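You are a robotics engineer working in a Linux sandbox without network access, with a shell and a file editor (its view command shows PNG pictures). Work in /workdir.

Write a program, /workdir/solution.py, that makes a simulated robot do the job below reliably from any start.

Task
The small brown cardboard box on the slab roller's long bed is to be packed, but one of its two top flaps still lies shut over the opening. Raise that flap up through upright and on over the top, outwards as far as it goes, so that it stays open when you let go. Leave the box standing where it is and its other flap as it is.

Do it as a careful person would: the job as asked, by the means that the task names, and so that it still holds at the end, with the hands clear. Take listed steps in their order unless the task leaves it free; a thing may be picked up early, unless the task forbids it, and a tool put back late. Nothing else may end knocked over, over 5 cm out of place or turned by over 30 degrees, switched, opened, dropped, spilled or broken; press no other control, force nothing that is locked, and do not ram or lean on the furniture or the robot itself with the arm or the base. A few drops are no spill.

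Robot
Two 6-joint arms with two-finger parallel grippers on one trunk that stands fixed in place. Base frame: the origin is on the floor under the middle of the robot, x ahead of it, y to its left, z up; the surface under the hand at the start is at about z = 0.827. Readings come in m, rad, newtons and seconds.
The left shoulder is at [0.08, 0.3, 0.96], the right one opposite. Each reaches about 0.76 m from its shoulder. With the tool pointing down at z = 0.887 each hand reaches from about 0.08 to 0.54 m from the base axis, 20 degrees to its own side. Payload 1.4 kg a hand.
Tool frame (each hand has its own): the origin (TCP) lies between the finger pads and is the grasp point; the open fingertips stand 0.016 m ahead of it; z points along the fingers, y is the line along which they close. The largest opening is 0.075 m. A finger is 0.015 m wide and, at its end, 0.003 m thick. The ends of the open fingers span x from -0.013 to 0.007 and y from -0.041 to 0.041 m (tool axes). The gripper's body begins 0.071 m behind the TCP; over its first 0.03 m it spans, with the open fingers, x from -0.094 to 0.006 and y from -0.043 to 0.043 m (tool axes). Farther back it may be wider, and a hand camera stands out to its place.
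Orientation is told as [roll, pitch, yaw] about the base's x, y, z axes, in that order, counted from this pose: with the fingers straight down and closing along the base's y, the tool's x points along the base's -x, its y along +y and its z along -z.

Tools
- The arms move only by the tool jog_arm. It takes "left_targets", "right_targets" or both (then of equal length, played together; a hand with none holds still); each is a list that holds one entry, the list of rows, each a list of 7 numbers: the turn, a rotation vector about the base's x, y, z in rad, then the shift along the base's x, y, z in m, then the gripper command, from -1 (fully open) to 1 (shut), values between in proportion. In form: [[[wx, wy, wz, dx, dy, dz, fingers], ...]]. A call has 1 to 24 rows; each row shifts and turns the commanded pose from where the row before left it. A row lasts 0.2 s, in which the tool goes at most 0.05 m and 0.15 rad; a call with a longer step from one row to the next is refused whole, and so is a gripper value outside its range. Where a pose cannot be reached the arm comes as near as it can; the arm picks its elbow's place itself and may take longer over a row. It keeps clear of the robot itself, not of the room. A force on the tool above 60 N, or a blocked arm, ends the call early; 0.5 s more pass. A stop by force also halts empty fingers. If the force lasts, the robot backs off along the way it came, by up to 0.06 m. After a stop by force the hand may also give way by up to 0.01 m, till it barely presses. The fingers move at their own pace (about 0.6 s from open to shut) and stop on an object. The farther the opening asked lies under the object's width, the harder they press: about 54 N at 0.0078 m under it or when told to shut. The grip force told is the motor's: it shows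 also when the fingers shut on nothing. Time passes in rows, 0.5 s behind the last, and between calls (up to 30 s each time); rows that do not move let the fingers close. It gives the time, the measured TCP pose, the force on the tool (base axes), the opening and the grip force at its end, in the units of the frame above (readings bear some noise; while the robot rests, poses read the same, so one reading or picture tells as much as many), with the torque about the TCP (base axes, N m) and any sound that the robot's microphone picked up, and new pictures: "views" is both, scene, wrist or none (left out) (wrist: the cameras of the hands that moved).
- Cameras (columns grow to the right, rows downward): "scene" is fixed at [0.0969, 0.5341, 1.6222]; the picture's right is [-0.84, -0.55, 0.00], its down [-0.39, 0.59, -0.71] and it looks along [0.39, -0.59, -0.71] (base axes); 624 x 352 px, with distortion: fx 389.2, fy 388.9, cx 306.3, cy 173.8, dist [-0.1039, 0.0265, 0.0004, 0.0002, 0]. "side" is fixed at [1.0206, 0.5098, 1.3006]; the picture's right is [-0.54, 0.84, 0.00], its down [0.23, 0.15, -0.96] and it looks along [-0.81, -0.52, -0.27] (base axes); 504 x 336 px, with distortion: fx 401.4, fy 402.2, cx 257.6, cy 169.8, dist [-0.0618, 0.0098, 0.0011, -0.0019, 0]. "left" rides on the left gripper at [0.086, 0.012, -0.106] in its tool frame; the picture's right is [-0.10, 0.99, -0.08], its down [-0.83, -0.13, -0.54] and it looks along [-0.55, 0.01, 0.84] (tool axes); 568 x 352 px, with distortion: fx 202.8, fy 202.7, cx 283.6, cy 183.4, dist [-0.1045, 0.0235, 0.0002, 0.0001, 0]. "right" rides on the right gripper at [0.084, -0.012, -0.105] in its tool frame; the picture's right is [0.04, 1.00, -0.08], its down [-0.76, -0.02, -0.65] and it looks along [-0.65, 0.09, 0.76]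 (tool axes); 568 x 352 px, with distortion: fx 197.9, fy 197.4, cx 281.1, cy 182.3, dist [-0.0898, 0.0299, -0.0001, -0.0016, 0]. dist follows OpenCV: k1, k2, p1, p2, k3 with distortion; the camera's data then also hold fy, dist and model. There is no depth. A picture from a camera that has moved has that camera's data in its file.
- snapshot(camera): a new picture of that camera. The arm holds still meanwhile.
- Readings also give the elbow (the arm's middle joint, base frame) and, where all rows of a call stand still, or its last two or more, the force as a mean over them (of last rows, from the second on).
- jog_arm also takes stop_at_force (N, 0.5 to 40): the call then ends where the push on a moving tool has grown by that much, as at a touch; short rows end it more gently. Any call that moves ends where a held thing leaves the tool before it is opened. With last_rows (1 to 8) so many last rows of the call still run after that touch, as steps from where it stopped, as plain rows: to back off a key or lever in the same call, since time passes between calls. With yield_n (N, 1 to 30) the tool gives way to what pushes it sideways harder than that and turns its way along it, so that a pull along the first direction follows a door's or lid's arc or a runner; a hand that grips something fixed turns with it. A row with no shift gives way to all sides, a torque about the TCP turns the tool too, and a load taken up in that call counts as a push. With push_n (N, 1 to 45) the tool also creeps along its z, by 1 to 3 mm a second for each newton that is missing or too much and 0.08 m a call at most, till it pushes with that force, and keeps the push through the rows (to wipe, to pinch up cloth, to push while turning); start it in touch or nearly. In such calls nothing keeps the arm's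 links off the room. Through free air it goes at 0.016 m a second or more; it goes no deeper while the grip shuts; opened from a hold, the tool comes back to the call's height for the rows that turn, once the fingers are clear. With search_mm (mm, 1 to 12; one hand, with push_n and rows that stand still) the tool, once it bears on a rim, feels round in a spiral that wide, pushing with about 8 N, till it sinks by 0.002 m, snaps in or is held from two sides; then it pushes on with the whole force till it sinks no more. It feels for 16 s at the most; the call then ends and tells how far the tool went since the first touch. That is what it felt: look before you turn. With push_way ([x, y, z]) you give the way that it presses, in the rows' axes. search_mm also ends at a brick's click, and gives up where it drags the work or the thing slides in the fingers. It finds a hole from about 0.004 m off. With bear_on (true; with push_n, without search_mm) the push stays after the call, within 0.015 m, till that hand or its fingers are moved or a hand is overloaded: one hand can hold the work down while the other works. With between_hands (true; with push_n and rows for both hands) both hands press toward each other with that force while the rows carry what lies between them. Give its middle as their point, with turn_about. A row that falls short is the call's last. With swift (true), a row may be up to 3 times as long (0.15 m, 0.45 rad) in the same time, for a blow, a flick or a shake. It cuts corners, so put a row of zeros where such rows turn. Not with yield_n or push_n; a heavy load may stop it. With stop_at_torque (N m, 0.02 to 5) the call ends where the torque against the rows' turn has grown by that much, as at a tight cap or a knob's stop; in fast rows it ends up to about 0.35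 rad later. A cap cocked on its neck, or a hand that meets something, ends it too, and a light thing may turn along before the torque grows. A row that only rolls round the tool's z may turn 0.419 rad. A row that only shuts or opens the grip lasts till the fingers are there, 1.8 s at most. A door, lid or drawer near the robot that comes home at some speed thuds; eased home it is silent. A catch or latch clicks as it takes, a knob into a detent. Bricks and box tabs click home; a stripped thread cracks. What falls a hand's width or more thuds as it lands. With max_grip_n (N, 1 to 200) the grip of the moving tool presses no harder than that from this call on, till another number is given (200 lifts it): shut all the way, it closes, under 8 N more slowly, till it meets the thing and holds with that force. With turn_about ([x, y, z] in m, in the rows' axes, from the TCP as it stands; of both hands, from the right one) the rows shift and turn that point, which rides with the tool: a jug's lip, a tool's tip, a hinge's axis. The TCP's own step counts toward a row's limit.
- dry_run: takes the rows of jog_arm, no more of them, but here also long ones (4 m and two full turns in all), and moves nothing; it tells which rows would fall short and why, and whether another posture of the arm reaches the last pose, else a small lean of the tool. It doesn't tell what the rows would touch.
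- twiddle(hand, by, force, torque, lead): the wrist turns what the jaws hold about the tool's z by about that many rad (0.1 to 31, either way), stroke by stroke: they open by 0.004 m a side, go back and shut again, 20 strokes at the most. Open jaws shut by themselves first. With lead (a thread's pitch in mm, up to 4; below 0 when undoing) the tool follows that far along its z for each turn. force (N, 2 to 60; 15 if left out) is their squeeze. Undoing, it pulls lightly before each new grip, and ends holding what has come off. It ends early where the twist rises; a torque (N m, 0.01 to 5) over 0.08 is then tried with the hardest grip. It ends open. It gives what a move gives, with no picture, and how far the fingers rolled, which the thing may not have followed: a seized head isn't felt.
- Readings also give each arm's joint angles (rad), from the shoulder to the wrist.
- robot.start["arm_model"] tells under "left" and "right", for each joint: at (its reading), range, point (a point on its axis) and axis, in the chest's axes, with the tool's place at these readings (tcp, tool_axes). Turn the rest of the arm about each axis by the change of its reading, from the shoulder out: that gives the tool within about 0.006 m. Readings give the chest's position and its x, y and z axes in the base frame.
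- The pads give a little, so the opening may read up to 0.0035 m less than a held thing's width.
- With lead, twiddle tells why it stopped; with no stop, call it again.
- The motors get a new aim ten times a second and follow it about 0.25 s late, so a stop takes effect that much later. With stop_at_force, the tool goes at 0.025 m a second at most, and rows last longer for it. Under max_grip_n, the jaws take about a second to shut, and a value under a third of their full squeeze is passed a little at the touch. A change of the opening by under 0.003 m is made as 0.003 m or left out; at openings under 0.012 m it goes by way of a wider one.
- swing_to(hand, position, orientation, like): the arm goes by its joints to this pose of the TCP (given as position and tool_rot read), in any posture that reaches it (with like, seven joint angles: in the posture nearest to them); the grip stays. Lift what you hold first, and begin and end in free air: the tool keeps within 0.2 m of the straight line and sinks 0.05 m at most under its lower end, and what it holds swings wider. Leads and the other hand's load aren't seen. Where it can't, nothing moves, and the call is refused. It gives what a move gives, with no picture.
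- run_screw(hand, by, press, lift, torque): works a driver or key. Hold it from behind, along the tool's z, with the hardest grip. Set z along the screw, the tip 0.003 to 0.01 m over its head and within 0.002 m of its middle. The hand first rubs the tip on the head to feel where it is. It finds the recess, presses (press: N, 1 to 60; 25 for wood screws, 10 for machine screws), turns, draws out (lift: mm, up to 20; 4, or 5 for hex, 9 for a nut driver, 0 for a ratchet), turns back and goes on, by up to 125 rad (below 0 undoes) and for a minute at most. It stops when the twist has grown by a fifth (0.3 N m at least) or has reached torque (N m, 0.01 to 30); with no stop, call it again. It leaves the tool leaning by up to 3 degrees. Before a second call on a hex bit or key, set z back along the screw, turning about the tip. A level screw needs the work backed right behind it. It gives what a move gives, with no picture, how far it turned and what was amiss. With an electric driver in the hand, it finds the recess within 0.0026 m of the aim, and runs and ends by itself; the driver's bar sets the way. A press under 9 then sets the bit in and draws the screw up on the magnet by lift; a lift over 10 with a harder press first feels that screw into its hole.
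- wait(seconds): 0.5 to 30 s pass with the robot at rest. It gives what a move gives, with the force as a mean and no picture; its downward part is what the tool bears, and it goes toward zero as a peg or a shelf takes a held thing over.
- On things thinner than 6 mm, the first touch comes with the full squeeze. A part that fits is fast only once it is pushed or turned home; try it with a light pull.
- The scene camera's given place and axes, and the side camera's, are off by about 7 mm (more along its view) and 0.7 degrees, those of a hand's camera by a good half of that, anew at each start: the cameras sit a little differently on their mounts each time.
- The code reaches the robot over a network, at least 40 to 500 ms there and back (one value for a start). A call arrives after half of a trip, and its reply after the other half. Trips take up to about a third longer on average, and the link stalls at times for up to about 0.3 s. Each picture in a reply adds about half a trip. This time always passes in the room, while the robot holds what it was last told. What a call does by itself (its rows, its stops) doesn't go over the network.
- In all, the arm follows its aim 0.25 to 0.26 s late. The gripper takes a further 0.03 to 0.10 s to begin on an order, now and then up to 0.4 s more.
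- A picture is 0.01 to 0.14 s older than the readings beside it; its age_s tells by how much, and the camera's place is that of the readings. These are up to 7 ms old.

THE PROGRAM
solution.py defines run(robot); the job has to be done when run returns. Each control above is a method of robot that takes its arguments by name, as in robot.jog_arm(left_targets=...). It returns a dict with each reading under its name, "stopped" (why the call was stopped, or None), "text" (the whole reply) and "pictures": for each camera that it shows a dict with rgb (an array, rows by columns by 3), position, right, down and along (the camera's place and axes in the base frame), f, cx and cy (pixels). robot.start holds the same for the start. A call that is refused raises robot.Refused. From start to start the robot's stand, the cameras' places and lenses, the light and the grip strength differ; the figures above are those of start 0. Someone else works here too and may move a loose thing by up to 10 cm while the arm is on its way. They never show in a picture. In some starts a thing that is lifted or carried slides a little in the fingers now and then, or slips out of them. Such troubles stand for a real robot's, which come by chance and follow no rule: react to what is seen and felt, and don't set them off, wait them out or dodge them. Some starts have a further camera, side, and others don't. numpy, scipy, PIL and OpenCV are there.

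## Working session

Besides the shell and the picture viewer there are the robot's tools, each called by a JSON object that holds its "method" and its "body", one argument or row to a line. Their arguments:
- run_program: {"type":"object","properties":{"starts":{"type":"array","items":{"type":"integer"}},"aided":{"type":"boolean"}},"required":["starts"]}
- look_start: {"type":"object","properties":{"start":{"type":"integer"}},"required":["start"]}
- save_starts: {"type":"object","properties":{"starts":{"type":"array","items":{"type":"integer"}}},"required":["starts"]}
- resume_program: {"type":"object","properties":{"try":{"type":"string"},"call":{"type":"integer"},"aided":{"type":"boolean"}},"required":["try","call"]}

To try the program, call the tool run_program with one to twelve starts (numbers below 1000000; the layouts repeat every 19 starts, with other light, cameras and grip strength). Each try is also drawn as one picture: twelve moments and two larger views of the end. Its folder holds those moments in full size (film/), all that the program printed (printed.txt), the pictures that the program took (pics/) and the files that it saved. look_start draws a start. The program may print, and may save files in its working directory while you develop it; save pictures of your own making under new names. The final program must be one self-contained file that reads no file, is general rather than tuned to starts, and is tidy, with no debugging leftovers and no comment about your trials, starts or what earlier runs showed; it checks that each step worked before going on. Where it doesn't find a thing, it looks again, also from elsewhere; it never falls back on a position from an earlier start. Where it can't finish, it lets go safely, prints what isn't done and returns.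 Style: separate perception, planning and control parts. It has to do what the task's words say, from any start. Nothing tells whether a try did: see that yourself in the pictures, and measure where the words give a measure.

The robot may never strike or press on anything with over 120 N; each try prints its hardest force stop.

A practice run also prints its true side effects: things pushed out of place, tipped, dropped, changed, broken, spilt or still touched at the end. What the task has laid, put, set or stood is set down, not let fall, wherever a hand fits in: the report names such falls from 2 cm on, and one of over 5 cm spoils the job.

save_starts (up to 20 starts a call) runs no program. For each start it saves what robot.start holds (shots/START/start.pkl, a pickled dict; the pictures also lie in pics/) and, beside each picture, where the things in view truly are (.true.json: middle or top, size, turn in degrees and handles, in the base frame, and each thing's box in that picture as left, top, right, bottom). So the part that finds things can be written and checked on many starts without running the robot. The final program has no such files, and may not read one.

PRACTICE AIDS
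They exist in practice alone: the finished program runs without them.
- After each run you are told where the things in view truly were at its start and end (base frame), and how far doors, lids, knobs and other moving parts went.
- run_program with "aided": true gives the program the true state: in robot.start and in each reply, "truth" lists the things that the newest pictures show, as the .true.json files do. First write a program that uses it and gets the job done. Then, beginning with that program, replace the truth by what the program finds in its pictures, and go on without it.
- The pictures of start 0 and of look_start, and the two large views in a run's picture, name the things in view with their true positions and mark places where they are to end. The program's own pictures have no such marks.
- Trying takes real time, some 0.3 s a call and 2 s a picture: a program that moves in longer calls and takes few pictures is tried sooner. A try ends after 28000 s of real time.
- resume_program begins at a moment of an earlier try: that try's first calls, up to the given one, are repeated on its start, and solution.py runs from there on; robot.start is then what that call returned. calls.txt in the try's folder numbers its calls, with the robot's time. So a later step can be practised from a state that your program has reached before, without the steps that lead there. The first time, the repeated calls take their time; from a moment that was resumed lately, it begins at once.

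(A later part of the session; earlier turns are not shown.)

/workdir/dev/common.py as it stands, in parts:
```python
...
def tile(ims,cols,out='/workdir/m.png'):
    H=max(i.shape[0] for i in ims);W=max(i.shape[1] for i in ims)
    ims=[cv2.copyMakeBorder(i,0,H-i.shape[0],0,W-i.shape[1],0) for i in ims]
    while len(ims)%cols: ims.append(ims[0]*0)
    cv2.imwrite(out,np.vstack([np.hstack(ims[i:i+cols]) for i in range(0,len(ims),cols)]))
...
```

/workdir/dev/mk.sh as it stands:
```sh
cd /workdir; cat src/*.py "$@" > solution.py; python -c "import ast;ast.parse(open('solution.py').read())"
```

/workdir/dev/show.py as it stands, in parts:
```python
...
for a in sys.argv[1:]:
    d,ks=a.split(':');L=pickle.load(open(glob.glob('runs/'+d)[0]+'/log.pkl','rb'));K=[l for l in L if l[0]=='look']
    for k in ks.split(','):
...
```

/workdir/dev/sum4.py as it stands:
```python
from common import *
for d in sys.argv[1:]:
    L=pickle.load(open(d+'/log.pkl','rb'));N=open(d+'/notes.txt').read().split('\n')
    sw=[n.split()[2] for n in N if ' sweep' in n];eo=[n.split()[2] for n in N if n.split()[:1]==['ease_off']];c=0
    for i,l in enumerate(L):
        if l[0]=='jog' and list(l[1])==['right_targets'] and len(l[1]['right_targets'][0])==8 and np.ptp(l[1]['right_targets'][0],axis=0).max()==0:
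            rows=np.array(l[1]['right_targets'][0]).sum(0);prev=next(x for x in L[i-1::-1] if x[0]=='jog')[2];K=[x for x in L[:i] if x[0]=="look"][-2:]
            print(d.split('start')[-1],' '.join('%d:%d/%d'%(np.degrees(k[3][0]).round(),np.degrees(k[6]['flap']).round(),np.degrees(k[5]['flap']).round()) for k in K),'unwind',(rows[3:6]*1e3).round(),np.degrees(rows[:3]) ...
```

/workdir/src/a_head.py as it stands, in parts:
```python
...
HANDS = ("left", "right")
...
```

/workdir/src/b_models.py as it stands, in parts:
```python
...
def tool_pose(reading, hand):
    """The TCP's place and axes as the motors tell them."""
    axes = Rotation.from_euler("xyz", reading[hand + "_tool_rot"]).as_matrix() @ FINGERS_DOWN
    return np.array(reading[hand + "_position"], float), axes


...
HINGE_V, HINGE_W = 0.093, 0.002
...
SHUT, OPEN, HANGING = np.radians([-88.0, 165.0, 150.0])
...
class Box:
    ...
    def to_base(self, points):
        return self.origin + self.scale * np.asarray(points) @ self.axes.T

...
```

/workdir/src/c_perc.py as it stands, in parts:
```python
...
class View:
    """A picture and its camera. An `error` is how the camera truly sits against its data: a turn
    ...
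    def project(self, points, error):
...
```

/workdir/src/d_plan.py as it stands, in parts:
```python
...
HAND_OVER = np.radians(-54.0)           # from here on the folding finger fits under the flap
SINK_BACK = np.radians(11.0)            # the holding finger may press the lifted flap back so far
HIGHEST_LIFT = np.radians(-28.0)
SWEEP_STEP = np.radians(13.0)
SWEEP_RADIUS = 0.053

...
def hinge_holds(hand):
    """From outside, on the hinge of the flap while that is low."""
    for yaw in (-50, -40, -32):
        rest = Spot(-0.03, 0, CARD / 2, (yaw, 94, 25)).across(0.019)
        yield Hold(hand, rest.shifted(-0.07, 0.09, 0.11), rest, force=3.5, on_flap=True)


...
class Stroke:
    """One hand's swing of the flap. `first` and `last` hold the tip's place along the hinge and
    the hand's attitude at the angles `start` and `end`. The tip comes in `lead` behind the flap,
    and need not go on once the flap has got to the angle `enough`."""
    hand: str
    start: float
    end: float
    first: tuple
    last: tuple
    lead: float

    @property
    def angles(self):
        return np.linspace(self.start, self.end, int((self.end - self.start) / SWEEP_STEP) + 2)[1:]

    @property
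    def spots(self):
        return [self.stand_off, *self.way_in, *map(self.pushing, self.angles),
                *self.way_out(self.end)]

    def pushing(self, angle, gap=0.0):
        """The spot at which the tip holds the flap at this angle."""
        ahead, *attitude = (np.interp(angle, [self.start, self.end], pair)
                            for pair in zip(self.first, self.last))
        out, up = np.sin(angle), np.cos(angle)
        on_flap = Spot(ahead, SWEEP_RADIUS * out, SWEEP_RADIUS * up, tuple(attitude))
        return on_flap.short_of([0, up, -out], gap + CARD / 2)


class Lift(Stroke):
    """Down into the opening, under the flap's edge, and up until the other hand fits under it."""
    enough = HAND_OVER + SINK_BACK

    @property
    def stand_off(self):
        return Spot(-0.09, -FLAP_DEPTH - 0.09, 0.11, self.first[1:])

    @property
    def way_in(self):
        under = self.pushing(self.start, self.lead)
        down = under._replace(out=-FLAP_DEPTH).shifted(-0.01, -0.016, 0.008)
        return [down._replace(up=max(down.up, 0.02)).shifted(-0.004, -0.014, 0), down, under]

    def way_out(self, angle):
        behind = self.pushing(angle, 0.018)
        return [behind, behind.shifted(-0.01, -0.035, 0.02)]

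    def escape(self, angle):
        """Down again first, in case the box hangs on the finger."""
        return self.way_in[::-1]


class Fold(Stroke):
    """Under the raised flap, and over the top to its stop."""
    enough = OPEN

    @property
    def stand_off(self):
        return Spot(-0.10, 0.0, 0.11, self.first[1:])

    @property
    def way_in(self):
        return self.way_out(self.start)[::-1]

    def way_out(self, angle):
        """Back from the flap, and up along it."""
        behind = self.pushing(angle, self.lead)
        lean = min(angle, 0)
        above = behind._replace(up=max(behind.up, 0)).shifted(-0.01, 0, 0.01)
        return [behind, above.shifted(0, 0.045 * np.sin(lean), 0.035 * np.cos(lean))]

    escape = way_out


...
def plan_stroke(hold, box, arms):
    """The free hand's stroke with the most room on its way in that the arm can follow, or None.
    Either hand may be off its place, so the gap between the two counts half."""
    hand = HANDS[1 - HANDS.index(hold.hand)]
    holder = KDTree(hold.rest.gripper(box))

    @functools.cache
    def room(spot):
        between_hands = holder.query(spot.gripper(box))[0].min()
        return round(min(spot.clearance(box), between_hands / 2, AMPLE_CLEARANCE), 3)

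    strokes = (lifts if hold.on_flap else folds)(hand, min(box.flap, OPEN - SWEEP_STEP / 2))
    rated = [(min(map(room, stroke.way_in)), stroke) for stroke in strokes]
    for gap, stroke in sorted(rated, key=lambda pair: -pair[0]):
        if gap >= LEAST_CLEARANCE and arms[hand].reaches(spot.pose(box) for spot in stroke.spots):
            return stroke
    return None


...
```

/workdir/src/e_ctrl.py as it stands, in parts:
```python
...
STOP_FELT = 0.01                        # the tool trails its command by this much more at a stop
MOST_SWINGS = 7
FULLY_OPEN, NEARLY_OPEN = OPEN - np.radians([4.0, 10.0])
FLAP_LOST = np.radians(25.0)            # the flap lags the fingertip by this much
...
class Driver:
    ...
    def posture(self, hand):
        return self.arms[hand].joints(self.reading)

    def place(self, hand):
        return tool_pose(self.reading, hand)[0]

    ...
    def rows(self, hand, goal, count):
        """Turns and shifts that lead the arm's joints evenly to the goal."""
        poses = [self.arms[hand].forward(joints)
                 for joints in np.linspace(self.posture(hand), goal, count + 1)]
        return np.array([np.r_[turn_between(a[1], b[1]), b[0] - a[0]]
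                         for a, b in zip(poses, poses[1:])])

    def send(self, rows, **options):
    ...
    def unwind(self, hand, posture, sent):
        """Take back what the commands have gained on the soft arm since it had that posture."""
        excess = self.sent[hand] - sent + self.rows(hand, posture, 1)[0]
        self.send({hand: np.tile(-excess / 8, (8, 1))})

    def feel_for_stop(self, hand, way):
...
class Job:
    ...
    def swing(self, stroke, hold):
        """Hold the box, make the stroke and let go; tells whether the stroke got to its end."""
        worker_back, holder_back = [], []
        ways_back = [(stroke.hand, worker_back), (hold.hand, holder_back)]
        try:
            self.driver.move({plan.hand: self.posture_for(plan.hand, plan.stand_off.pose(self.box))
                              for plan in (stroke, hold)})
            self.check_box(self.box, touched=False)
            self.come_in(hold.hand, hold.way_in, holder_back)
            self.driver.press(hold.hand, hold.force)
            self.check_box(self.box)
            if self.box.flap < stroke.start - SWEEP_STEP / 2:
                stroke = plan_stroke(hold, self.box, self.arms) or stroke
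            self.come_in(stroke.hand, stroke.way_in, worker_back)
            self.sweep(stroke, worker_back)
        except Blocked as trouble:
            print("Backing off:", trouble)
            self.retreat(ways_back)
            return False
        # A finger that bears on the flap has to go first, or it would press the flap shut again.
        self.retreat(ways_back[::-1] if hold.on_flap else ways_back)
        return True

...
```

```bash
cd /workdir && export OMP_NUM_THREADS=1 OPENBLAS_NUM_THREADS=1; python dev/sum3.py runs/019*; python dev/sum4.py runs/019*; for s in 2002 3009; do sed -n 9,26p runs/019_start$s/notes.txt | sed -E 's/ok sup[0-9.]+ [a-z]+ //; s/err\[[^]]*\] //'; echo; done
```

```text
2001 n 27 NO 0 cpu 1 sup 0.38 err 9mm 2d end -2.1 mv 12mm 2d end 12 lag -5 4 l10/1/7N r17/1/9N feel 3 sw -48.4 165.0 oth 0.5
2002 n 25 NO 0 cpu 1 sup 0.50 err 7mm 4d end -1.8 mv 19mm 14d end 19 lag -8 0 l6/38/7N r12/0/9N feel 3 sw -13.5 165.0 oth 0.2
2009 n 25 NO 0 cpu 1 sup 0.51 err 9mm 3d end -2.5 mv 7mm 2d end 6 lag -7 0 l12/-1/7N r13/-0/10N feel 4 sw -26.9 165.0 oth 0.9
2011 n 27 NO 0 cpu 1 sup 0.53 err 9mm 2d end -1.8 mv 11mm 1d end 11 lag -4 8 l16/1/7N r18/1/8N feel 4 sw -31.7 165.0 oth 0.9
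3004 n 27 NO 0 cpu 1 sup 0.54 err 14mm 3d end -1.1 mv 13mm 1d end 13 lag -10 0 l15/0/7N r28/1/7N feel 3 sw -32.4 165.0 oth 0.6
3006 n 27 NO 0 cpu 1 sup 0.46 err 18mm 3d end -0.8 mv 10mm 2d end 10 lag -7 5 l12/0/7N r23/2/10N feel 3 sw -31.3 165.0 oth 0.3
3009 n 27 NO 0 cpu 2 sup 0.38 err 7mm 8d end -2.1 mv 25mm 10d end 25 lag -9 9 l6/35/7N r15/0/10N feel 5 sw -31.1 165.0 oth 0.4
3020 n 27 NO 0 cpu 1 sup 0.55 err 7mm 8d end -1.9 mv 12mm 2d end 11 lag -6 6 l8/-0/7N r14/1/8N feel 3 sw -49.0 165.0 oth 0.7
2001 -52:-54/-55 -40:-38/-36 unwind [  7.  -6. -48.] [-4.  5. -1.] moved [ 1. -3. -9.] F [1.2, -0.2, -5.3] [2.0, 0.5, 1.3] after -48.4 -50.7
2002 -52:-57/-57 -40:-43/-45 unwind [  5.  -0. -24.] [-2.  3. -1.] moved [ 0. -0. -2.] F [2.6, 1.3, -2.4] [-2.2, -1.3, -1.4] after -13.5 -13.5
2009 -52:-57/-57 -40:-45/-46 unwind [ 11. -13. -15.] [-2.  1. -3.] moved [ 0.  1. -1.] F [-12.1, -5.2, -8.2] [1.9, 0.1, 2.0] after -26.9 -16.3
2011 -52:-52/-52 -40:-32/-32 unwind [  5.  -5. -36.] [-3.  4. -1.] moved [ 0.  0. -2.] F [-3.4, -2.4, -4.4] [-10.4, -3.6, -5.1] after -31.7 -31.8
3004 -52:-57/-58 -40:-45/-45 unwind [ 19. -19. -28.] [-3.  1. -4.] moved [ 0. -3. -4.] F [15.7, 3.1, 3.7] [-2.0, -0.8, -0.8] after -32.4 -31.1
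3006 -52:-51/-52 -40:-43/-43 unwind [  6. -11. -13.] [-3.  1. -2.] moved [ 0. -1. -1.] F [-7.9, -3.9, -7.3] [0.0, -1.7, 0.7] after -31.3 -31.1
3009 -52:-56/-56 -40:-39/-32 unwind [  3.  -5. -31.] [-3.  4. -1.] moved [-0.  2.  1.] F [7.5, 2.9, 2.7] [-2.0, 0.2, -0.6] after -31.1 -31.1
3020 -52:-65/-57 -40:-39/-40 unwind [ 18. -10. -40.] [-4.  4. -4.] moved [ 1. -3. -8.] F [8.9, 2.3, -0.4] [-4.0, -3.0, -2.7] after -49.0 -49.4
t105 est -88 true -88 mv[ 3 -3  1] [0 1 0]
t116 est -79 cmd -76 true -79 mv[ 4 -2  1] [-1  1  0]
t126 est -65 cmd -64 true -64 mv[ 4 -3  0] [-1  1  0]
t136 est -57 cmd -52 true -57 mv[ 4 -4  0] [0 1 0]
t144 est -43 cmd -40 true -45 mv[10 -5  1] [-1  0  4]
     sweep true -13.5 mv[17 -6  0] [ 0 -1 11]
     before ease_off true -13.5 mv[17 -6  0] [ 0 -1 11]
     ease_off true -13.5 mv[17 -6  0] [ 0 -1 11]
t176 est -17 true -14 mv[15 -6  0] [ 0 -1 13]
Fold (-0.025, 0, 88, 15) (-0.025, -35, 55, 0) 0.018 (35, 83, -10)
t186 est -16 true -14 mv[15 -6  0] [ 0 -1 13]
t194 est -16 true -14 mv[15 -6  0] [ 0 -1 13]
t203 est -16 true -14 mv[15 -6  0] [ 0 -1 13]
t218 est -16 true -14 mv[18 -4 -1] [ 0 -1 12]
t227 est -16 true -14 mv[19 -2 -1] [ 1 -1 12]
t238 est -15 true -14 mv[19 -3 -1] [ 1 -1 12]
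t248 est -13 cmd  -5 true -13 mv[18 -1 -1] [ 1 -1 12]
t260 est  15 cmd  19 true  16 mv[18  0 -1] [ 0 -1 12]

t 88 est -88 true -88 mv[ 3 -3  0] [-1  0  0]
t 97 est -79 cmd -77 true -79 mv[ 3 -3  1] [-1  0  0]
t104 est -67 cmd -65 true -66 mv[ 4 -4  0] [-1  0  0]
t111 est -56 cmd -52 true -56 mv[ 5 -4  0] [-1  0  0]
t116 est -39 cmd -40 true -32 mv[ 14 -14   1] [ 0 -1  7] cpu23
     sweep true -31.1 mv[ 16 -12   0] [ 0 -1  9]
     before ease_off true -31.1 mv[ 16 -12   0] [ 0 -1  9]
     ease_off true -31.1 mv[ 16 -12   0] [ 0 -1  9]
t156 est -31 true -31 mv[ 16 -12   0] [ 0 -1  9]
Fold (-0.025, 5, 80, 30) (-0.025, -35, 55, 0) 0.018 (35, 83, -10)
t164 est -31 true -31 mv[ 16 -12   0] [ 0 -1  9]
t172 est -31 true -31 mv[ 16 -12   0] [ 0 -1  9]
t179 est -31 true -31 mv[ 16 -12   0] [ 0 -1  9]
t192 est -31 true -31 mv[21 -9 -1] [ 0  0 10]
t199 est -31 true -31 mv[22 -8 -1] [ 0 -1  9]
t207 est -30 true -31 mv[22 -8 -1] [ 0 -1  9]
t213 est -28 cmd -19 true -28 mv[22 -7 -1] [ 0 -1  9]
t218 est -15 cmd  -7 true -15 mv[22 -7 -1] [ 0 -1  9]
```

```bash
cd /workdir && export OMP_NUM_THREADS=1 OPENBLAS_NUM_THREADS=1; cat dev/show.py; cat > dev/show2.py <<'E'
from common import *
ims=[]
for a in sys.argv[2:]:
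    d,idx=a.split(':');L=[l for l in pickle.load(open(glob.glob('runs/'+d)[0]+'/log.pkl','rb')) if l[0]=='look'];idx=list(map(int,idx.split(',')))
    for cam in sys.argv[1].split(','):
        for i in idx:
            l=L[i];p=dict(l[1])[cam];v=View(cam,p,l[2]);b=Box(**L[idx[0]][5])
            if cam in HANDS:
                t,A=tool_pose(l[2],cam);c=v.project((t+A@[0,-0.02,0.01])[None],np.zeros(6))[0];h=110
            else:
                c=v.project(b.to_base([[0,HINGE_V-0.02,0.02]]),np.zeros(6))[0];h=60
            sc=160/h;M=np.array([[sc,0,160-sc*c[0]],[0,sc,160-sc*c[1]]])
            im=cv2.warpAffine((255*(p['rgb'][:,:,::-1]/255.)**0.6).astype(np.uint8),M,(320,320),flags=cv2.INTER_CUBIC)
            cv2.putText(im,'%s %d %s'%(d,i,cam),(5,15),0,0.45,(0,255,255),1);ims.append(im)
tile(ims,len(idx))
E
python dev/show2.py side,left 019*3009:4,9,10,11 019*2002:4,9,10,11
```

```text
from common import *
ims=[]
for a in sys.argv[1:]:
    d,ks=a.split(':');L=pickle.load(open(glob.glob('runs/'+d)[0]+'/log.pkl','rb'));K=[l for l in L if l[0]=='look']
    for k in ks.split(','):
        for n,p in K[int(k)][1][:3]:
            im=cv2.resize((255*(p['rgb'][:,:,::-1]/255.)**0.6).astype(np.uint8),(568,352));cv2.putText(im,'%s %s %s'%(d,k,n),(5,15),0,0.5,(0,255,255),1);ims.append(im)
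tile(ims,3)
```

View /workdir/m.png

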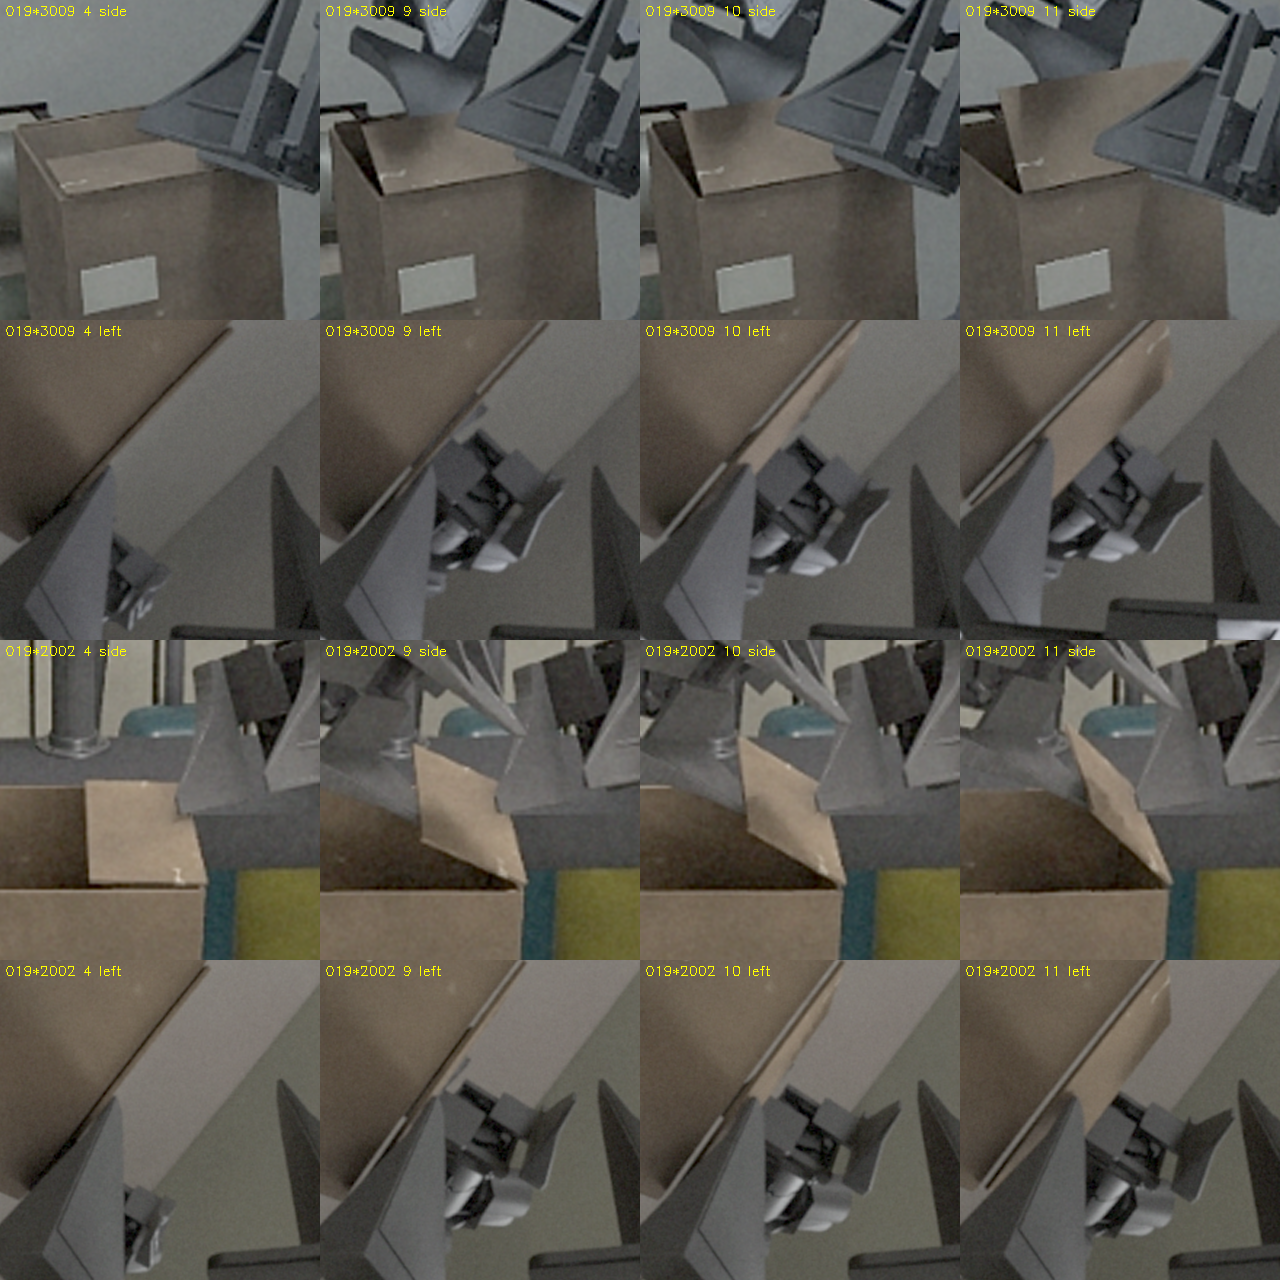

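```bash
cd /workdir && mkdir -p old/v019 && cp src/*.py old/v019/ && python - <<'E'
def sub(f,a,b):
    s=open(f).read(); assert s.count(a)==1,(f,a,s.count(a)); open(f,'w').write(s.replace(a,b))
P='src/d_plan.py';C='src/e_ctrl.py'
sub(P,'SINK_BACK = np.radians(11.0)            #','SINK_BACK = np.radians(6.0)             #')
sub(P,'SWEEP_STEP = np.radians(13.0)\n','LIFT_STEP, FOLD_STEP = np.radians([7.0, 13.0])\n')
sub(P,'''    and need not go on once the flap has got to the angle `enough`."""''','''    goes on by `step` at most at a time, and may stop once the flap has got to `enough`."""''')
sub(P,'(self.end - self.start) / SWEEP_STEP)','(self.end - self.start) / self.step)')
sub(P,'''    """Down into the opening, under the flap's edge, and up until the other hand fits under it."""
    enough = HAND_OVER + SINK_BACK
''','''    """Down into the opening, under the flap's edge, and up until the other hand fits under it.
    No farther, for the holding finger would slide off a steep flap."""
    step, enough = LIFT_STEP, HAND_OVER + SINK_BACK
''')
sub(P,'    enough = OPEN\n','    step, enough = FOLD_STEP, OPEN\n')
sub(P,'OPEN - SWEEP_STEP / 2','OPEN - FOLD_STEP / 2')
sub(C,'stroke.start - SWEEP_STEP / 2','stroke.start - SINK_BACK')
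sub(C,'''        """Take back what the commands have gained on the soft arm since it had that posture."""
        excess = self.sent[hand] - sent + self.rows(hand, posture, 1)[0]
        self.send({hand: np.tile(-excess / 8, (8, 1))})
''','''        """Take back what the commands have gained on the soft arm since it had that posture,
        or as much of it as makes the arm give way."""
        excess, loaded = self.sent[hand] - sent + self.rows(hand, posture, 1), self.place(hand)
        for _ in range(10):
            self.send({hand: -excess / 10})
            if np.linalg.norm(self.place(hand) - loaded) > GIVEN_WAY:
                break
''')
sub(C,'MOST_SWINGS = 7\n','''GIVEN_WAY = 0.003                       # an arm that has come back this far no longer pushes on
MOST_SWINGS = 7
''')
E
cat > dev/sum4.py <<'E'
from common import *
for d in sys.argv[1:]:
    L=pickle.load(open(d+'/log.pkl','rb'));N=open(d+'/notes.txt').read().split('\n')
    sw=[n.split()[2] for n in N if ' sweep' in n];eo=[n.split(None,2)[2] for n in N if n.split()[:1]==['ease_off']];c=0
    I=[i for i,l in enumerate(L) if l[0]=='look']
    for a,b in zip(I,I[1:]):
        if L[a][3][0] is not None and L[a][3][0]<0 and L[b][3][0] is None:
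            J=list(itertools.takewhile(lambda l:list(l[1])==['right_targets'] ,[l for l in L[a+1:b] if 'stop_at_force' not in l[1]]))
            K=[x for x in L[:a+1] if x[0]=='look' and x[3][0] is not None][-8:]
            print(d.split('start')[-1],' '.join('%d'%np.degrees(k[5]['flap']).round() for k in K),'cmd %d est %d'%(np.degrees(K[-1][3][0]).round(),np.degrees(K[-1][6]['flap']).round()),'unwind',len(J),(sum(np.array(j[1]['right_targets'][0]).sum(0) for j in J)[3:6]*1e3).round(),'moved',((np.array(J[-1][2]['right_position'])-L[a][2]['right_position'])*1e3).round(),'after',sw[c],eo[c]);c+=1
E
grep -n SWEEP_STEP src/*.py; sh dev/mk.sh dev/wrap.py; awk 'length>100{print FILENAME": "FNR}' src/*.py
```

```text
(no output)
```

{"method": "run_program", "body": {
  "starts": [3004,3009,3020,2002,2011,2001,2016,3005],
  "aided": true
}}

```text
start 3004: the program ran to its end; ended at 352 s after 252 calls; force stops 0; side effects: none; picture: runs/020_start3004/film.png
truly, at the start (base frame, m): cardboard box right flap middle [0.597, -0.023, 1.025], turned to -88.0 degrees (shut -88.0, open 165.0); cardboard box left flap middle [0.574, -0.187, 0.987], turned to 150.5 degrees (shut -88.0, open 165.0); small cardboard box middle [0.585, -0.078, 0.928], turned 83.0 degrees; hardboard shim middle [0.785, -0.437, 0.825], turned 85.0 degrees; slab roller crank middle [0.767, -0.503, 0.885], turned to -0.0 degrees (shut 0.0, open 1260.0); slab roller carriage middle [0.758, -0.523, 0.791], slid to -0.0 (shut 0.0, open 1.1)
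truly, at the end (base frame, m): cardboard box right flap middle [0.607, 0.013, 0.992], turned to 165.0 degrees (shut -88.0, open 165.0); cardboard box left flap middle [0.586, -0.194, 0.987], turned to 151.3 degrees (shut -88.0, open 165.0); small cardboard box middle [0.595, -0.084, 0.928], turned 84.0 degrees
truly, parts that move: cardboard box right flap turns from -88 (shut) to 165 (open) degrees: -88 at the start, -88 to 165 on the way, 165 at the end; cardboard box left flap turns from -88 (shut) to 165 (open) degrees: 150.5 at the start, 150.5 to 151.3 on the way, 151.3 at the end; slab roller crank turns from 0 (shut) to 1260 (open) degrees: -0 at the start, -0 to -0 on the way, -0 at the end; slab roller carriage slides from 0 (shut) to 1100 (open) mm: -0 at the start, -0 to -0 on the way, -0 at the end
The flap is folded out to its stop and stays there.

start 3009: the program ran to its end; ended at 318 s after 257 calls; force stops 0; side effects: none; picture: runs/020_start3009/film.png
truly, at the start (base frame, m): cardboard box right flap middle [0.575, 0.026, 1.033], turned to -88.0 degrees (shut -88.0, open 165.0); cardboard box left flap middle [0.57, -0.14, 0.995], turned to 150.5 degrees (shut -88.0, open 165.0); small cardboard box middle [0.569, -0.03, 0.935], turned 89.0 degrees; slab roller mat middle [0.791, 0.212, 0.834], its own corners [[1.119, -0.293, 0.836], [1.082, 0.734, 0.839], [0.472, 0.718, 0.836], [0.508, -0.309, 0.836]], 100% lying open; hardboard shim middle [0.81, -0.363, 0.831], turned 92.0 degrees; slab roller crank middle [0.8, -0.431, 0.891], turned to -0.0 degrees (shut 0.0, open 1260.0); slab roller carriage middle [0.794, -0.452, 0.798], slid to -0.0 (shut 0.0, open 1.1)
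truly, at the end (base frame, m): cardboard box right flap middle [0.58, 0.058, 0.999], turned to 165.0 degrees (shut -88.0, open 165.0); cardboard box left flap middle [0.594, -0.151, 0.994], turned to 151.0 degrees (shut -88.0, open 165.0); small cardboard box middle [0.584, -0.04, 0.935], turned 94.0 degrees
truly, parts that move: cardboard box right flap turns from -88 (shut) to 165 (open) degrees: -88 at the start, -88 to 165 on the way, 165 at the end; cardboard box left flap turns from -88 (shut) to 165 (open) degrees: 150.5 at the start, 150.5 to 151 on the way, 151 at the end; slab roller crank turns from 0 (shut) to 1260 (open) degrees: -0 at the start, -0 to -0 on the way, -0 at the end; slab roller carriage slides from 0 (shut) to 1100 (open) mm: -0 at the start, -0 to -0 on the way, -0 at the end
The flap is folded out to its stop and stays there.

start 3020: the program ran to its end; ended at 311 s after 241 calls; force stops 0; side effects: none; picture: runs/020_start3020/film.png
truly, at the start (base frame, m): cardboard box right flap middle [0.551, 0.058, 1.044], turned to -88.0 degrees (shut -88.0, open 165.0); cardboard box left flap middle [0.555, -0.113, 1.005], turned to 150.5 degrees (shut -88.0, open 165.0); small cardboard box middle [0.548, 0.001, 0.943], turned 92.0 degrees; slab roller mat middle [0.757, 0.25, 0.84], its own corners [[1.109, -0.238, 0.841], [1.022, 0.786, 0.845], [0.413, 0.74, 0.841], [0.499, -0.284, 0.842]], 100% lying open; hardboard shim middle [0.804, -0.323, 0.837], turned 95.0 degrees; slab roller crank middle [0.798, -0.391, 0.897], turned to -0.0 degrees (shut 0.0, open 1260.0); slab roller carriage middle [0.792, -0.412, 0.803], slid to -0.0 (shut 0.0, open 1.1)
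truly, at the end (base frame, m): cardboard box right flap middle [0.552, 0.1, 1.009], turned to 165.0 degrees (shut -88.0, open 165.0); cardboard box left flap middle [0.56, -0.115, 1.005], turned to 151.3 degrees (shut -88.0, open 165.0); small cardboard box middle [0.553, -0.002, 0.943], turned 92.0 degrees
truly, parts that move: cardboard box right flap turns from -88 (shut) to 165 (open) degrees: -88 at the start, -88 to 165 on the way, 165 at the end; cardboard box left flap turns from -88 (shut) to 165 (open) degrees: 150.5 at the start, 150.5 to 151.3 on the way, 151.3 at the end; slab roller crank turns from 0 (shut) to 1260 (open) degrees: -0 at the start, -0 to -0 on the way, -0 at the end; slab roller carriage slides from 0 (shut) to 1100 (open) mm: -0 at the start, -0 to -0 on the way, -0 at the end
The flap is folded out to its stop and stays there.

start 2002: the program ran to its end; ended at 397 s after 250 calls; force stops 0; side effects: none; picture: runs/020_start2002/film.png
truly, at the start (base frame, m): cardboard box right flap middle [0.575, 0.026, 1.033], turned to -88.0 degrees (shut -88.0, open 165.0); cardboard box left flap middle [0.57, -0.14, 0.995], turned to 150.5 degrees (shut -88.0, open 165.0); small cardboard box middle [0.569, -0.03, 0.935], turned 89.0 degrees; slab roller mat middle [0.791, 0.212, 0.834], its own corners [[1.119, -0.293, 0.836], [1.082, 0.734, 0.839], [0.472, 0.718, 0.836], [0.508, -0.309, 0.836]], 100% lying open; hardboard shim middle [0.81, -0.363, 0.831], turned 92.0 degrees; slab roller crank middle [0.8, -0.431, 0.891], turned to -0.0 degrees (shut 0.0, open 1260.0); slab roller carriage middle [0.794, -0.452, 0.798], slid to -0.0 (shut 0.0, open 1.1)
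truly, at the end (base frame, m): cardboard box right flap middle [0.576, 0.066, 0.999], turned to 165.0 degrees (shut -88.0, open 165.0); cardboard box left flap middle [0.582, -0.143, 0.995], turned to 150.8 degrees (shut -88.0, open 165.0); small cardboard box middle [0.576, -0.032, 0.935], turned 92.0 degrees
truly, parts that move: cardboard box right flap turns from -88 (shut) to 165 (open) degrees: -88 at the start, -88 to 165 on the way, 165 at the end; cardboard box left flap turns from -88 (shut) to 165 (open) degrees: 150.5 at the start, 150.5 to 150.8 on the way, 150.8 at the end; slab roller crank turns from 0 (shut) to 1260 (open) degrees: -0 at the start, -0 to -0 on the way, -0 at the end; slab roller carriage slides from 0 (shut) to 1100 (open) mm: -0 at the start, -0 to -0 on the way, -0 at the end
The flap is folded out to its stop and stays there.

start 2011: the program ran to its end; ended at 344 s after 244 calls; force stops 0; side effects: none; picture: runs/020_start2011/film.png
truly, at the start (base frame, m): cardboard box right flap middle [0.565, -0.029, 1.043], turned to -88.0 degrees (shut -88.0, open 165.0); cardboard box left flap middle [0.544, -0.212, 1.0], turned to 151.0 degrees (shut -88.0, open 165.0); small cardboard box middle [0.554, -0.09, 0.934], turned 84.0 degrees; hardboard shim middle [0.759, -0.448, 0.819], turned 87.0 degrees; slab roller crank middle [0.743, -0.514, 0.88], turned to -0.0 degrees (shut 0.0, open 1260.0); slab roller carriage middle [0.734, -0.534, 0.786], slid to -0.0 (shut 0.0, open 1.1); slab roller mat middle [0.797, 0.126, 0.823], its own corners [[1.073, -0.408, 0.824], [1.137, 0.617, 0.828], [0.528, 0.661, 0.824], [0.463, -0.364, 0.825]], 100% lying open
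truly, at the end (base frame, m): cardboard box right flap middle [0.576, 0.013, 1.005], turned to 165.0 degrees (shut -88.0, open 165.0); cardboard box left flap middle [0.549, -0.217, 0.999], turned to 152.0 degrees (shut -88.0, open 165.0); small cardboard box middle [0.56, -0.096, 0.934], turned 83.0 degrees
truly, parts that move: cardboard box right flap turns from -88 (shut) to 165 (open) degrees: -88 at the start, -88 to 165 on the way, 165 at the end; cardboard box left flap turns from -88 (shut) to 165 (open) degrees: 151 at the start, 151 to 152 on the way, 152 at the end; slab roller crank turns from 0 (shut) to 1260 (open) degrees: -0 at the start, -0 to -0 on the way, -0 at the end; slab roller carriage slides from 0 (shut) to 1100 (open) mm: -0 at the start, -0 to -0 on the way, -0 at the end
The flap is folded out to its stop and stays there.

start 2001: the program ran to its end; ended at 344 s after 246 calls; force stops 0; side effects: none; picture: runs/020_start2001/film.png
truly, at the start (base frame, m): cardboard box right flap middle [0.525, 0.035, 1.018], turned to -88.0 degrees (shut -88.0, open 165.0); cardboard box left flap middle [0.528, -0.128, 0.981], turned to 150.4 degrees (shut -88.0, open 165.0); small cardboard box middle [0.522, -0.02, 0.923], turned 92.0 degrees; slab roller mat middle [0.734, 0.229, 0.824], its own corners [[1.081, -0.262, 0.826], [1.005, 0.762, 0.829], [0.395, 0.723, 0.826], [0.471, -0.302, 0.826]], 100% lying open; hardboard shim middle [0.775, -0.345, 0.821], turned 94.0 degrees; slab roller crank middle [0.768, -0.412, 0.881], turned to -0.0 degrees (shut 0.0, open 1260.0); slab roller carriage middle [0.762, -0.433, 0.788], slid to -0.0 (shut 0.0, open 1.1)
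truly, at the end (base frame, m): cardboard box right flap middle [0.539, 0.075, 0.985], turned to 165.0 degrees (shut -88.0, open 165.0); cardboard box left flap middle [0.538, -0.129, 0.981], turned to 151.0 degrees (shut -88.0, open 165.0); small cardboard box middle [0.536, -0.022, 0.923], turned 90.0 degrees
truly, parts that move: cardboard box right flap turns from -88 (shut) to 165 (open) degrees: -88 at the start, -88 to 165 on the way, 165 at the end; cardboard box left flap turns from -88 (shut) to 165 (open) degrees: 150.4 at the start, 150.4 to 151 on the way, 151 at the end; slab roller crank turns from 0 (shut) to 1260 (open) degrees: -0 at the start, -0 to -0 on the way, -0 at the end; slab roller carriage slides from 0 (shut) to 1100 (open) mm: -0 at the start, -0 to -0 on the way, -0 at the end
The flap is folded out to its stop and stays there.

start 2016: the program ran to its end; ended at 279 s after 232 calls; force stops 0; side effects: none; picture: runs/020_start2016/film.png
truly, at the start (base frame, m): cardboard box right flap middle [0.597, -0.023, 1.025], turned to -88.0 degrees (shut -88.0, open 165.0); cardboard box left flap middle [0.574, -0.187, 0.987], turned to 150.5 degrees (shut -88.0, open 165.0); small cardboard box middle [0.585, -0.078, 0.928], turned 83.0 degrees; hardboard shim middle [0.785, -0.437, 0.825], turned 85.0 degrees; slab roller crank middle [0.767, -0.503, 0.885], turned to -0.0 degrees (shut 0.0, open 1260.0); slab roller carriage middle [0.758, -0.523, 0.791], slid to -0.0 (shut 0.0, open 1.1)
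truly, at the end (base frame, m): cardboard box right flap middle [0.612, 0.014, 0.991], turned to 165.0 degrees (shut -88.0, open 165.0); cardboard box left flap middle [0.578, -0.191, 0.987], turned to 151.1 degrees (shut -88.0, open 165.0); small cardboard box middle [0.593, -0.082, 0.928], turned 81.0 degrees
truly, parts that move: cardboard box right flap turns from -88 (shut) to 165 (open) degrees: -88 at the start, -88 to 165 on the way, 165 at the end; cardboard box left flap turns from -88 (shut) to 165 (open) degrees: 150.5 at the start, 150.5 to 151.1 on the way, 151.1 at the end; slab roller crank turns from 0 (shut) to 1260 (open) degrees: -0 at the start, -0 to -0 on the way, -0 at the end; slab roller carriage slides from 0 (shut) to 1100 (open) mm: -0 at the start, -0 to -0 on the way, -0 at the end
The flap is folded out to its stop and stays there.

start 3005: the program ran to its end; ended at 307 s after 245 calls; force stops 0; side effects: none; picture: runs/020_start3005/film.png
truly, at the start (base frame, m): cardboard box right flap middle [0.513, -0.064, 1.039], turned to -88.0 degrees (shut -88.0, open 165.0); cardboard box left flap middle [0.484, -0.228, 1.001], turned to 150.5 degrees (shut -88.0, open 165.0); small cardboard box middle [0.499, -0.118, 0.941], turned 81.0 degrees; hardboard shim middle [0.688, -0.484, 0.837], turned 84.0 degrees; slab roller crank middle [0.669, -0.549, 0.897], turned to -0.0 degrees (shut 0.0, open 1260.0); slab roller carriage middle [0.659, -0.568, 0.804], slid to -0.0 (shut 0.0, open 1.1); slab roller mat middle [0.755, 0.088, 0.84], its own corners [[1.004, -0.46, 0.842], [1.119, 0.561, 0.845], [0.513, 0.636, 0.842], [0.397, -0.385, 0.842]], 100% lying open
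truly, at the end (base frame, m): cardboard box right flap middle [0.529, -0.026, 1.004], turned to 165.0 degrees (shut -88.0, open 165.0); cardboard box left flap middle [0.495, -0.233, 1.0], turned to 150.9 degrees (shut -88.0, open 165.0); small cardboard box middle [0.51, -0.123, 0.941], turned 81.0 degrees
truly, parts that move: cardboard box right flap turns from -88 (shut) to 165 (open) degrees: -88 at the start, -88 to 165 on the way, 165 at the end; cardboard box left flap turns from -88 (shut) to 165 (open) degrees: 150.5 at the start, 150.5 to 150.9 on the way, 150.9 at the end; slab roller crank turns from 0 (shut) to 1260 (open) degrees: -0 at the start, -0 to -0 on the way, -0 at the end; slab roller carriage slides from 0 (shut) to 1100 (open) mm: -0 at the start, -0 to -0 on the way, -0 at the end
The flap is folded out to its stop and stays there.
```

```bash
cd /workdir && export OMP_NUM_THREADS=1 OPENBLAS_NUM_THREADS=1; python dev/sum3.py runs/020*; python dev/sum4.py runs/020*
```

```text
2001 n 30 NO 0 cpu 1 sup 0.42 err 9mm 2d end -1.5 mv 13mm 2d end 13 lag -3 10 l10/0/7N r16/1/8N feel 3 sw -44.1 165.0 oth 0.6
2002 n 30 NO 0 cpu 1 sup 0.50 err 7mm 2d end -1.0 mv 8mm 3d end 7 lag -6 3 l6/-0/7N r13/0/9N feel 4 sw -41.0 165.0 oth 0.3
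2011 n 29 NO 0 cpu 1 sup 0.52 err 9mm 2d end -2.0 mv 8mm 1d end 8 lag -3 7 l15/1/7N r21/1/8N feel 4 sw -40.0 165.0 oth 1.0
2016 n 27 NO 0 cpu 1 sup 0.54 err 14mm 2d end -2.1 mv 11mm 2d end 9 lag -6 25 l11/31/8N r27/2/8N feel 3 sw -15.7 165.0 oth 0.6
3004 n 30 NO 0 cpu 1 sup 0.55 err 15mm 2d end -0.8 mv 11mm 4d end 11 lag -9 4 l16/0/8N r28/1/7N feel 3 sw -53.4 165.0 oth 0.8
3005 n 29 NO 0 cpu 2 sup 0.36 err 8mm 13d end -1.4 mv 11mm 2d end 11 lag -4 12 l13/3/7N r14/1/9N feel 4 sw -28.8 165.0 oth 0.4
3009 n 30 NO 0 cpu 1 sup 0.51 err 8mm 2d end -2.1 mv 18mm 6d end 18 lag -9 8 l8/3/7N r13/1/9N feel 4 sw -32.2 165.0 oth 0.5
3020 n 30 NO 0 cpu 1 sup 0.56 err 6mm 5d end -2.0 mv 6mm 1d end 5 lag -7 5 l9/0/7N r16/1/8N feel 3 sw -46.9 165.0 oth 0.8
2001 -75 -71 -66 -60 -55 -51 -42 cmd -41 est -42 unwind 9 [  8.  -6. -32.] moved [-0. -1. -4.] after -44.1 -45.6 mv[ 2 -5  1] [ 0 -1 -1]
2002 -82 -72 -69 -61 -59 -54 -41 cmd -41 est -40 unwind 7 [ 15. -14. -33.] moved [ 1. -1. -3.] after -41.0 -40.9 mv[ 4 -4  1] [0 0 3]
2011 -75 -70 -67 -61 -56 -41 cmd -48 est -41 unwind 10 [  7.  -8. -28.] moved [ 1. -1. -1.] after -40.0 -39.7 mv[ 1 -6  0] [0 0 0]
2016 -77 -75 -69 -62 -61 -52 -16 cmd -41 est -16 unwind 10 [-1.  4. -1.] moved [-0.  1. -1.] after -15.7 -15.5 mv[ -1 -14   4] [ 3 -1  0]
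3004 -84 -75 -68 -61 -58 -51 -43 cmd -41 est -42 unwind 9 [ 22. -23. -31.] moved [ 0. -2. -5.] after -53.4 -51.1 mv[ 4 -5  1] [0 1 3]
3005 -77 -71 -65 -57 -55 -49 -29 cmd -41 est -30 unwind 10 [  2.  -3. -13.] moved [-0. -1. -3.] after -28.8 -27.5 mv[ 0 -7  0] [0 0 1]
3009 -82 -73 -71 -60 -59 -57 -33 cmd -42 est -34 unwind 10 [  9.  -6. -29.] moved [-0.  0. -1.] after -32.2 -29.2 mv[  7 -13   0] [ 0 -1  6]
3020 -80 -74 -68 -63 -60 -54 -44 cmd -41 est -44 unwind 5 [ 10.  -7. -17.] moved [ 0. -0. -3.] after -46.9 -40.9 mv[ 1 -2  1] [ 0 -1  1]
```

```bash
cd /workdir && mkdir -p old/v020 && cp src/*.py old/v020/ && sed -i 's/force=3.5, on_flap=True/force=2.0, on_flap=True/' src/d_plan.py && sh dev/mk.sh dev/wrap.py && grep -n "on_flap=True" solution.py
```

```text
777:        yield Hold(hand, rest.shifted(-0.07, 0.09, 0.11), rest, force=2.0, on_flap=True)
```

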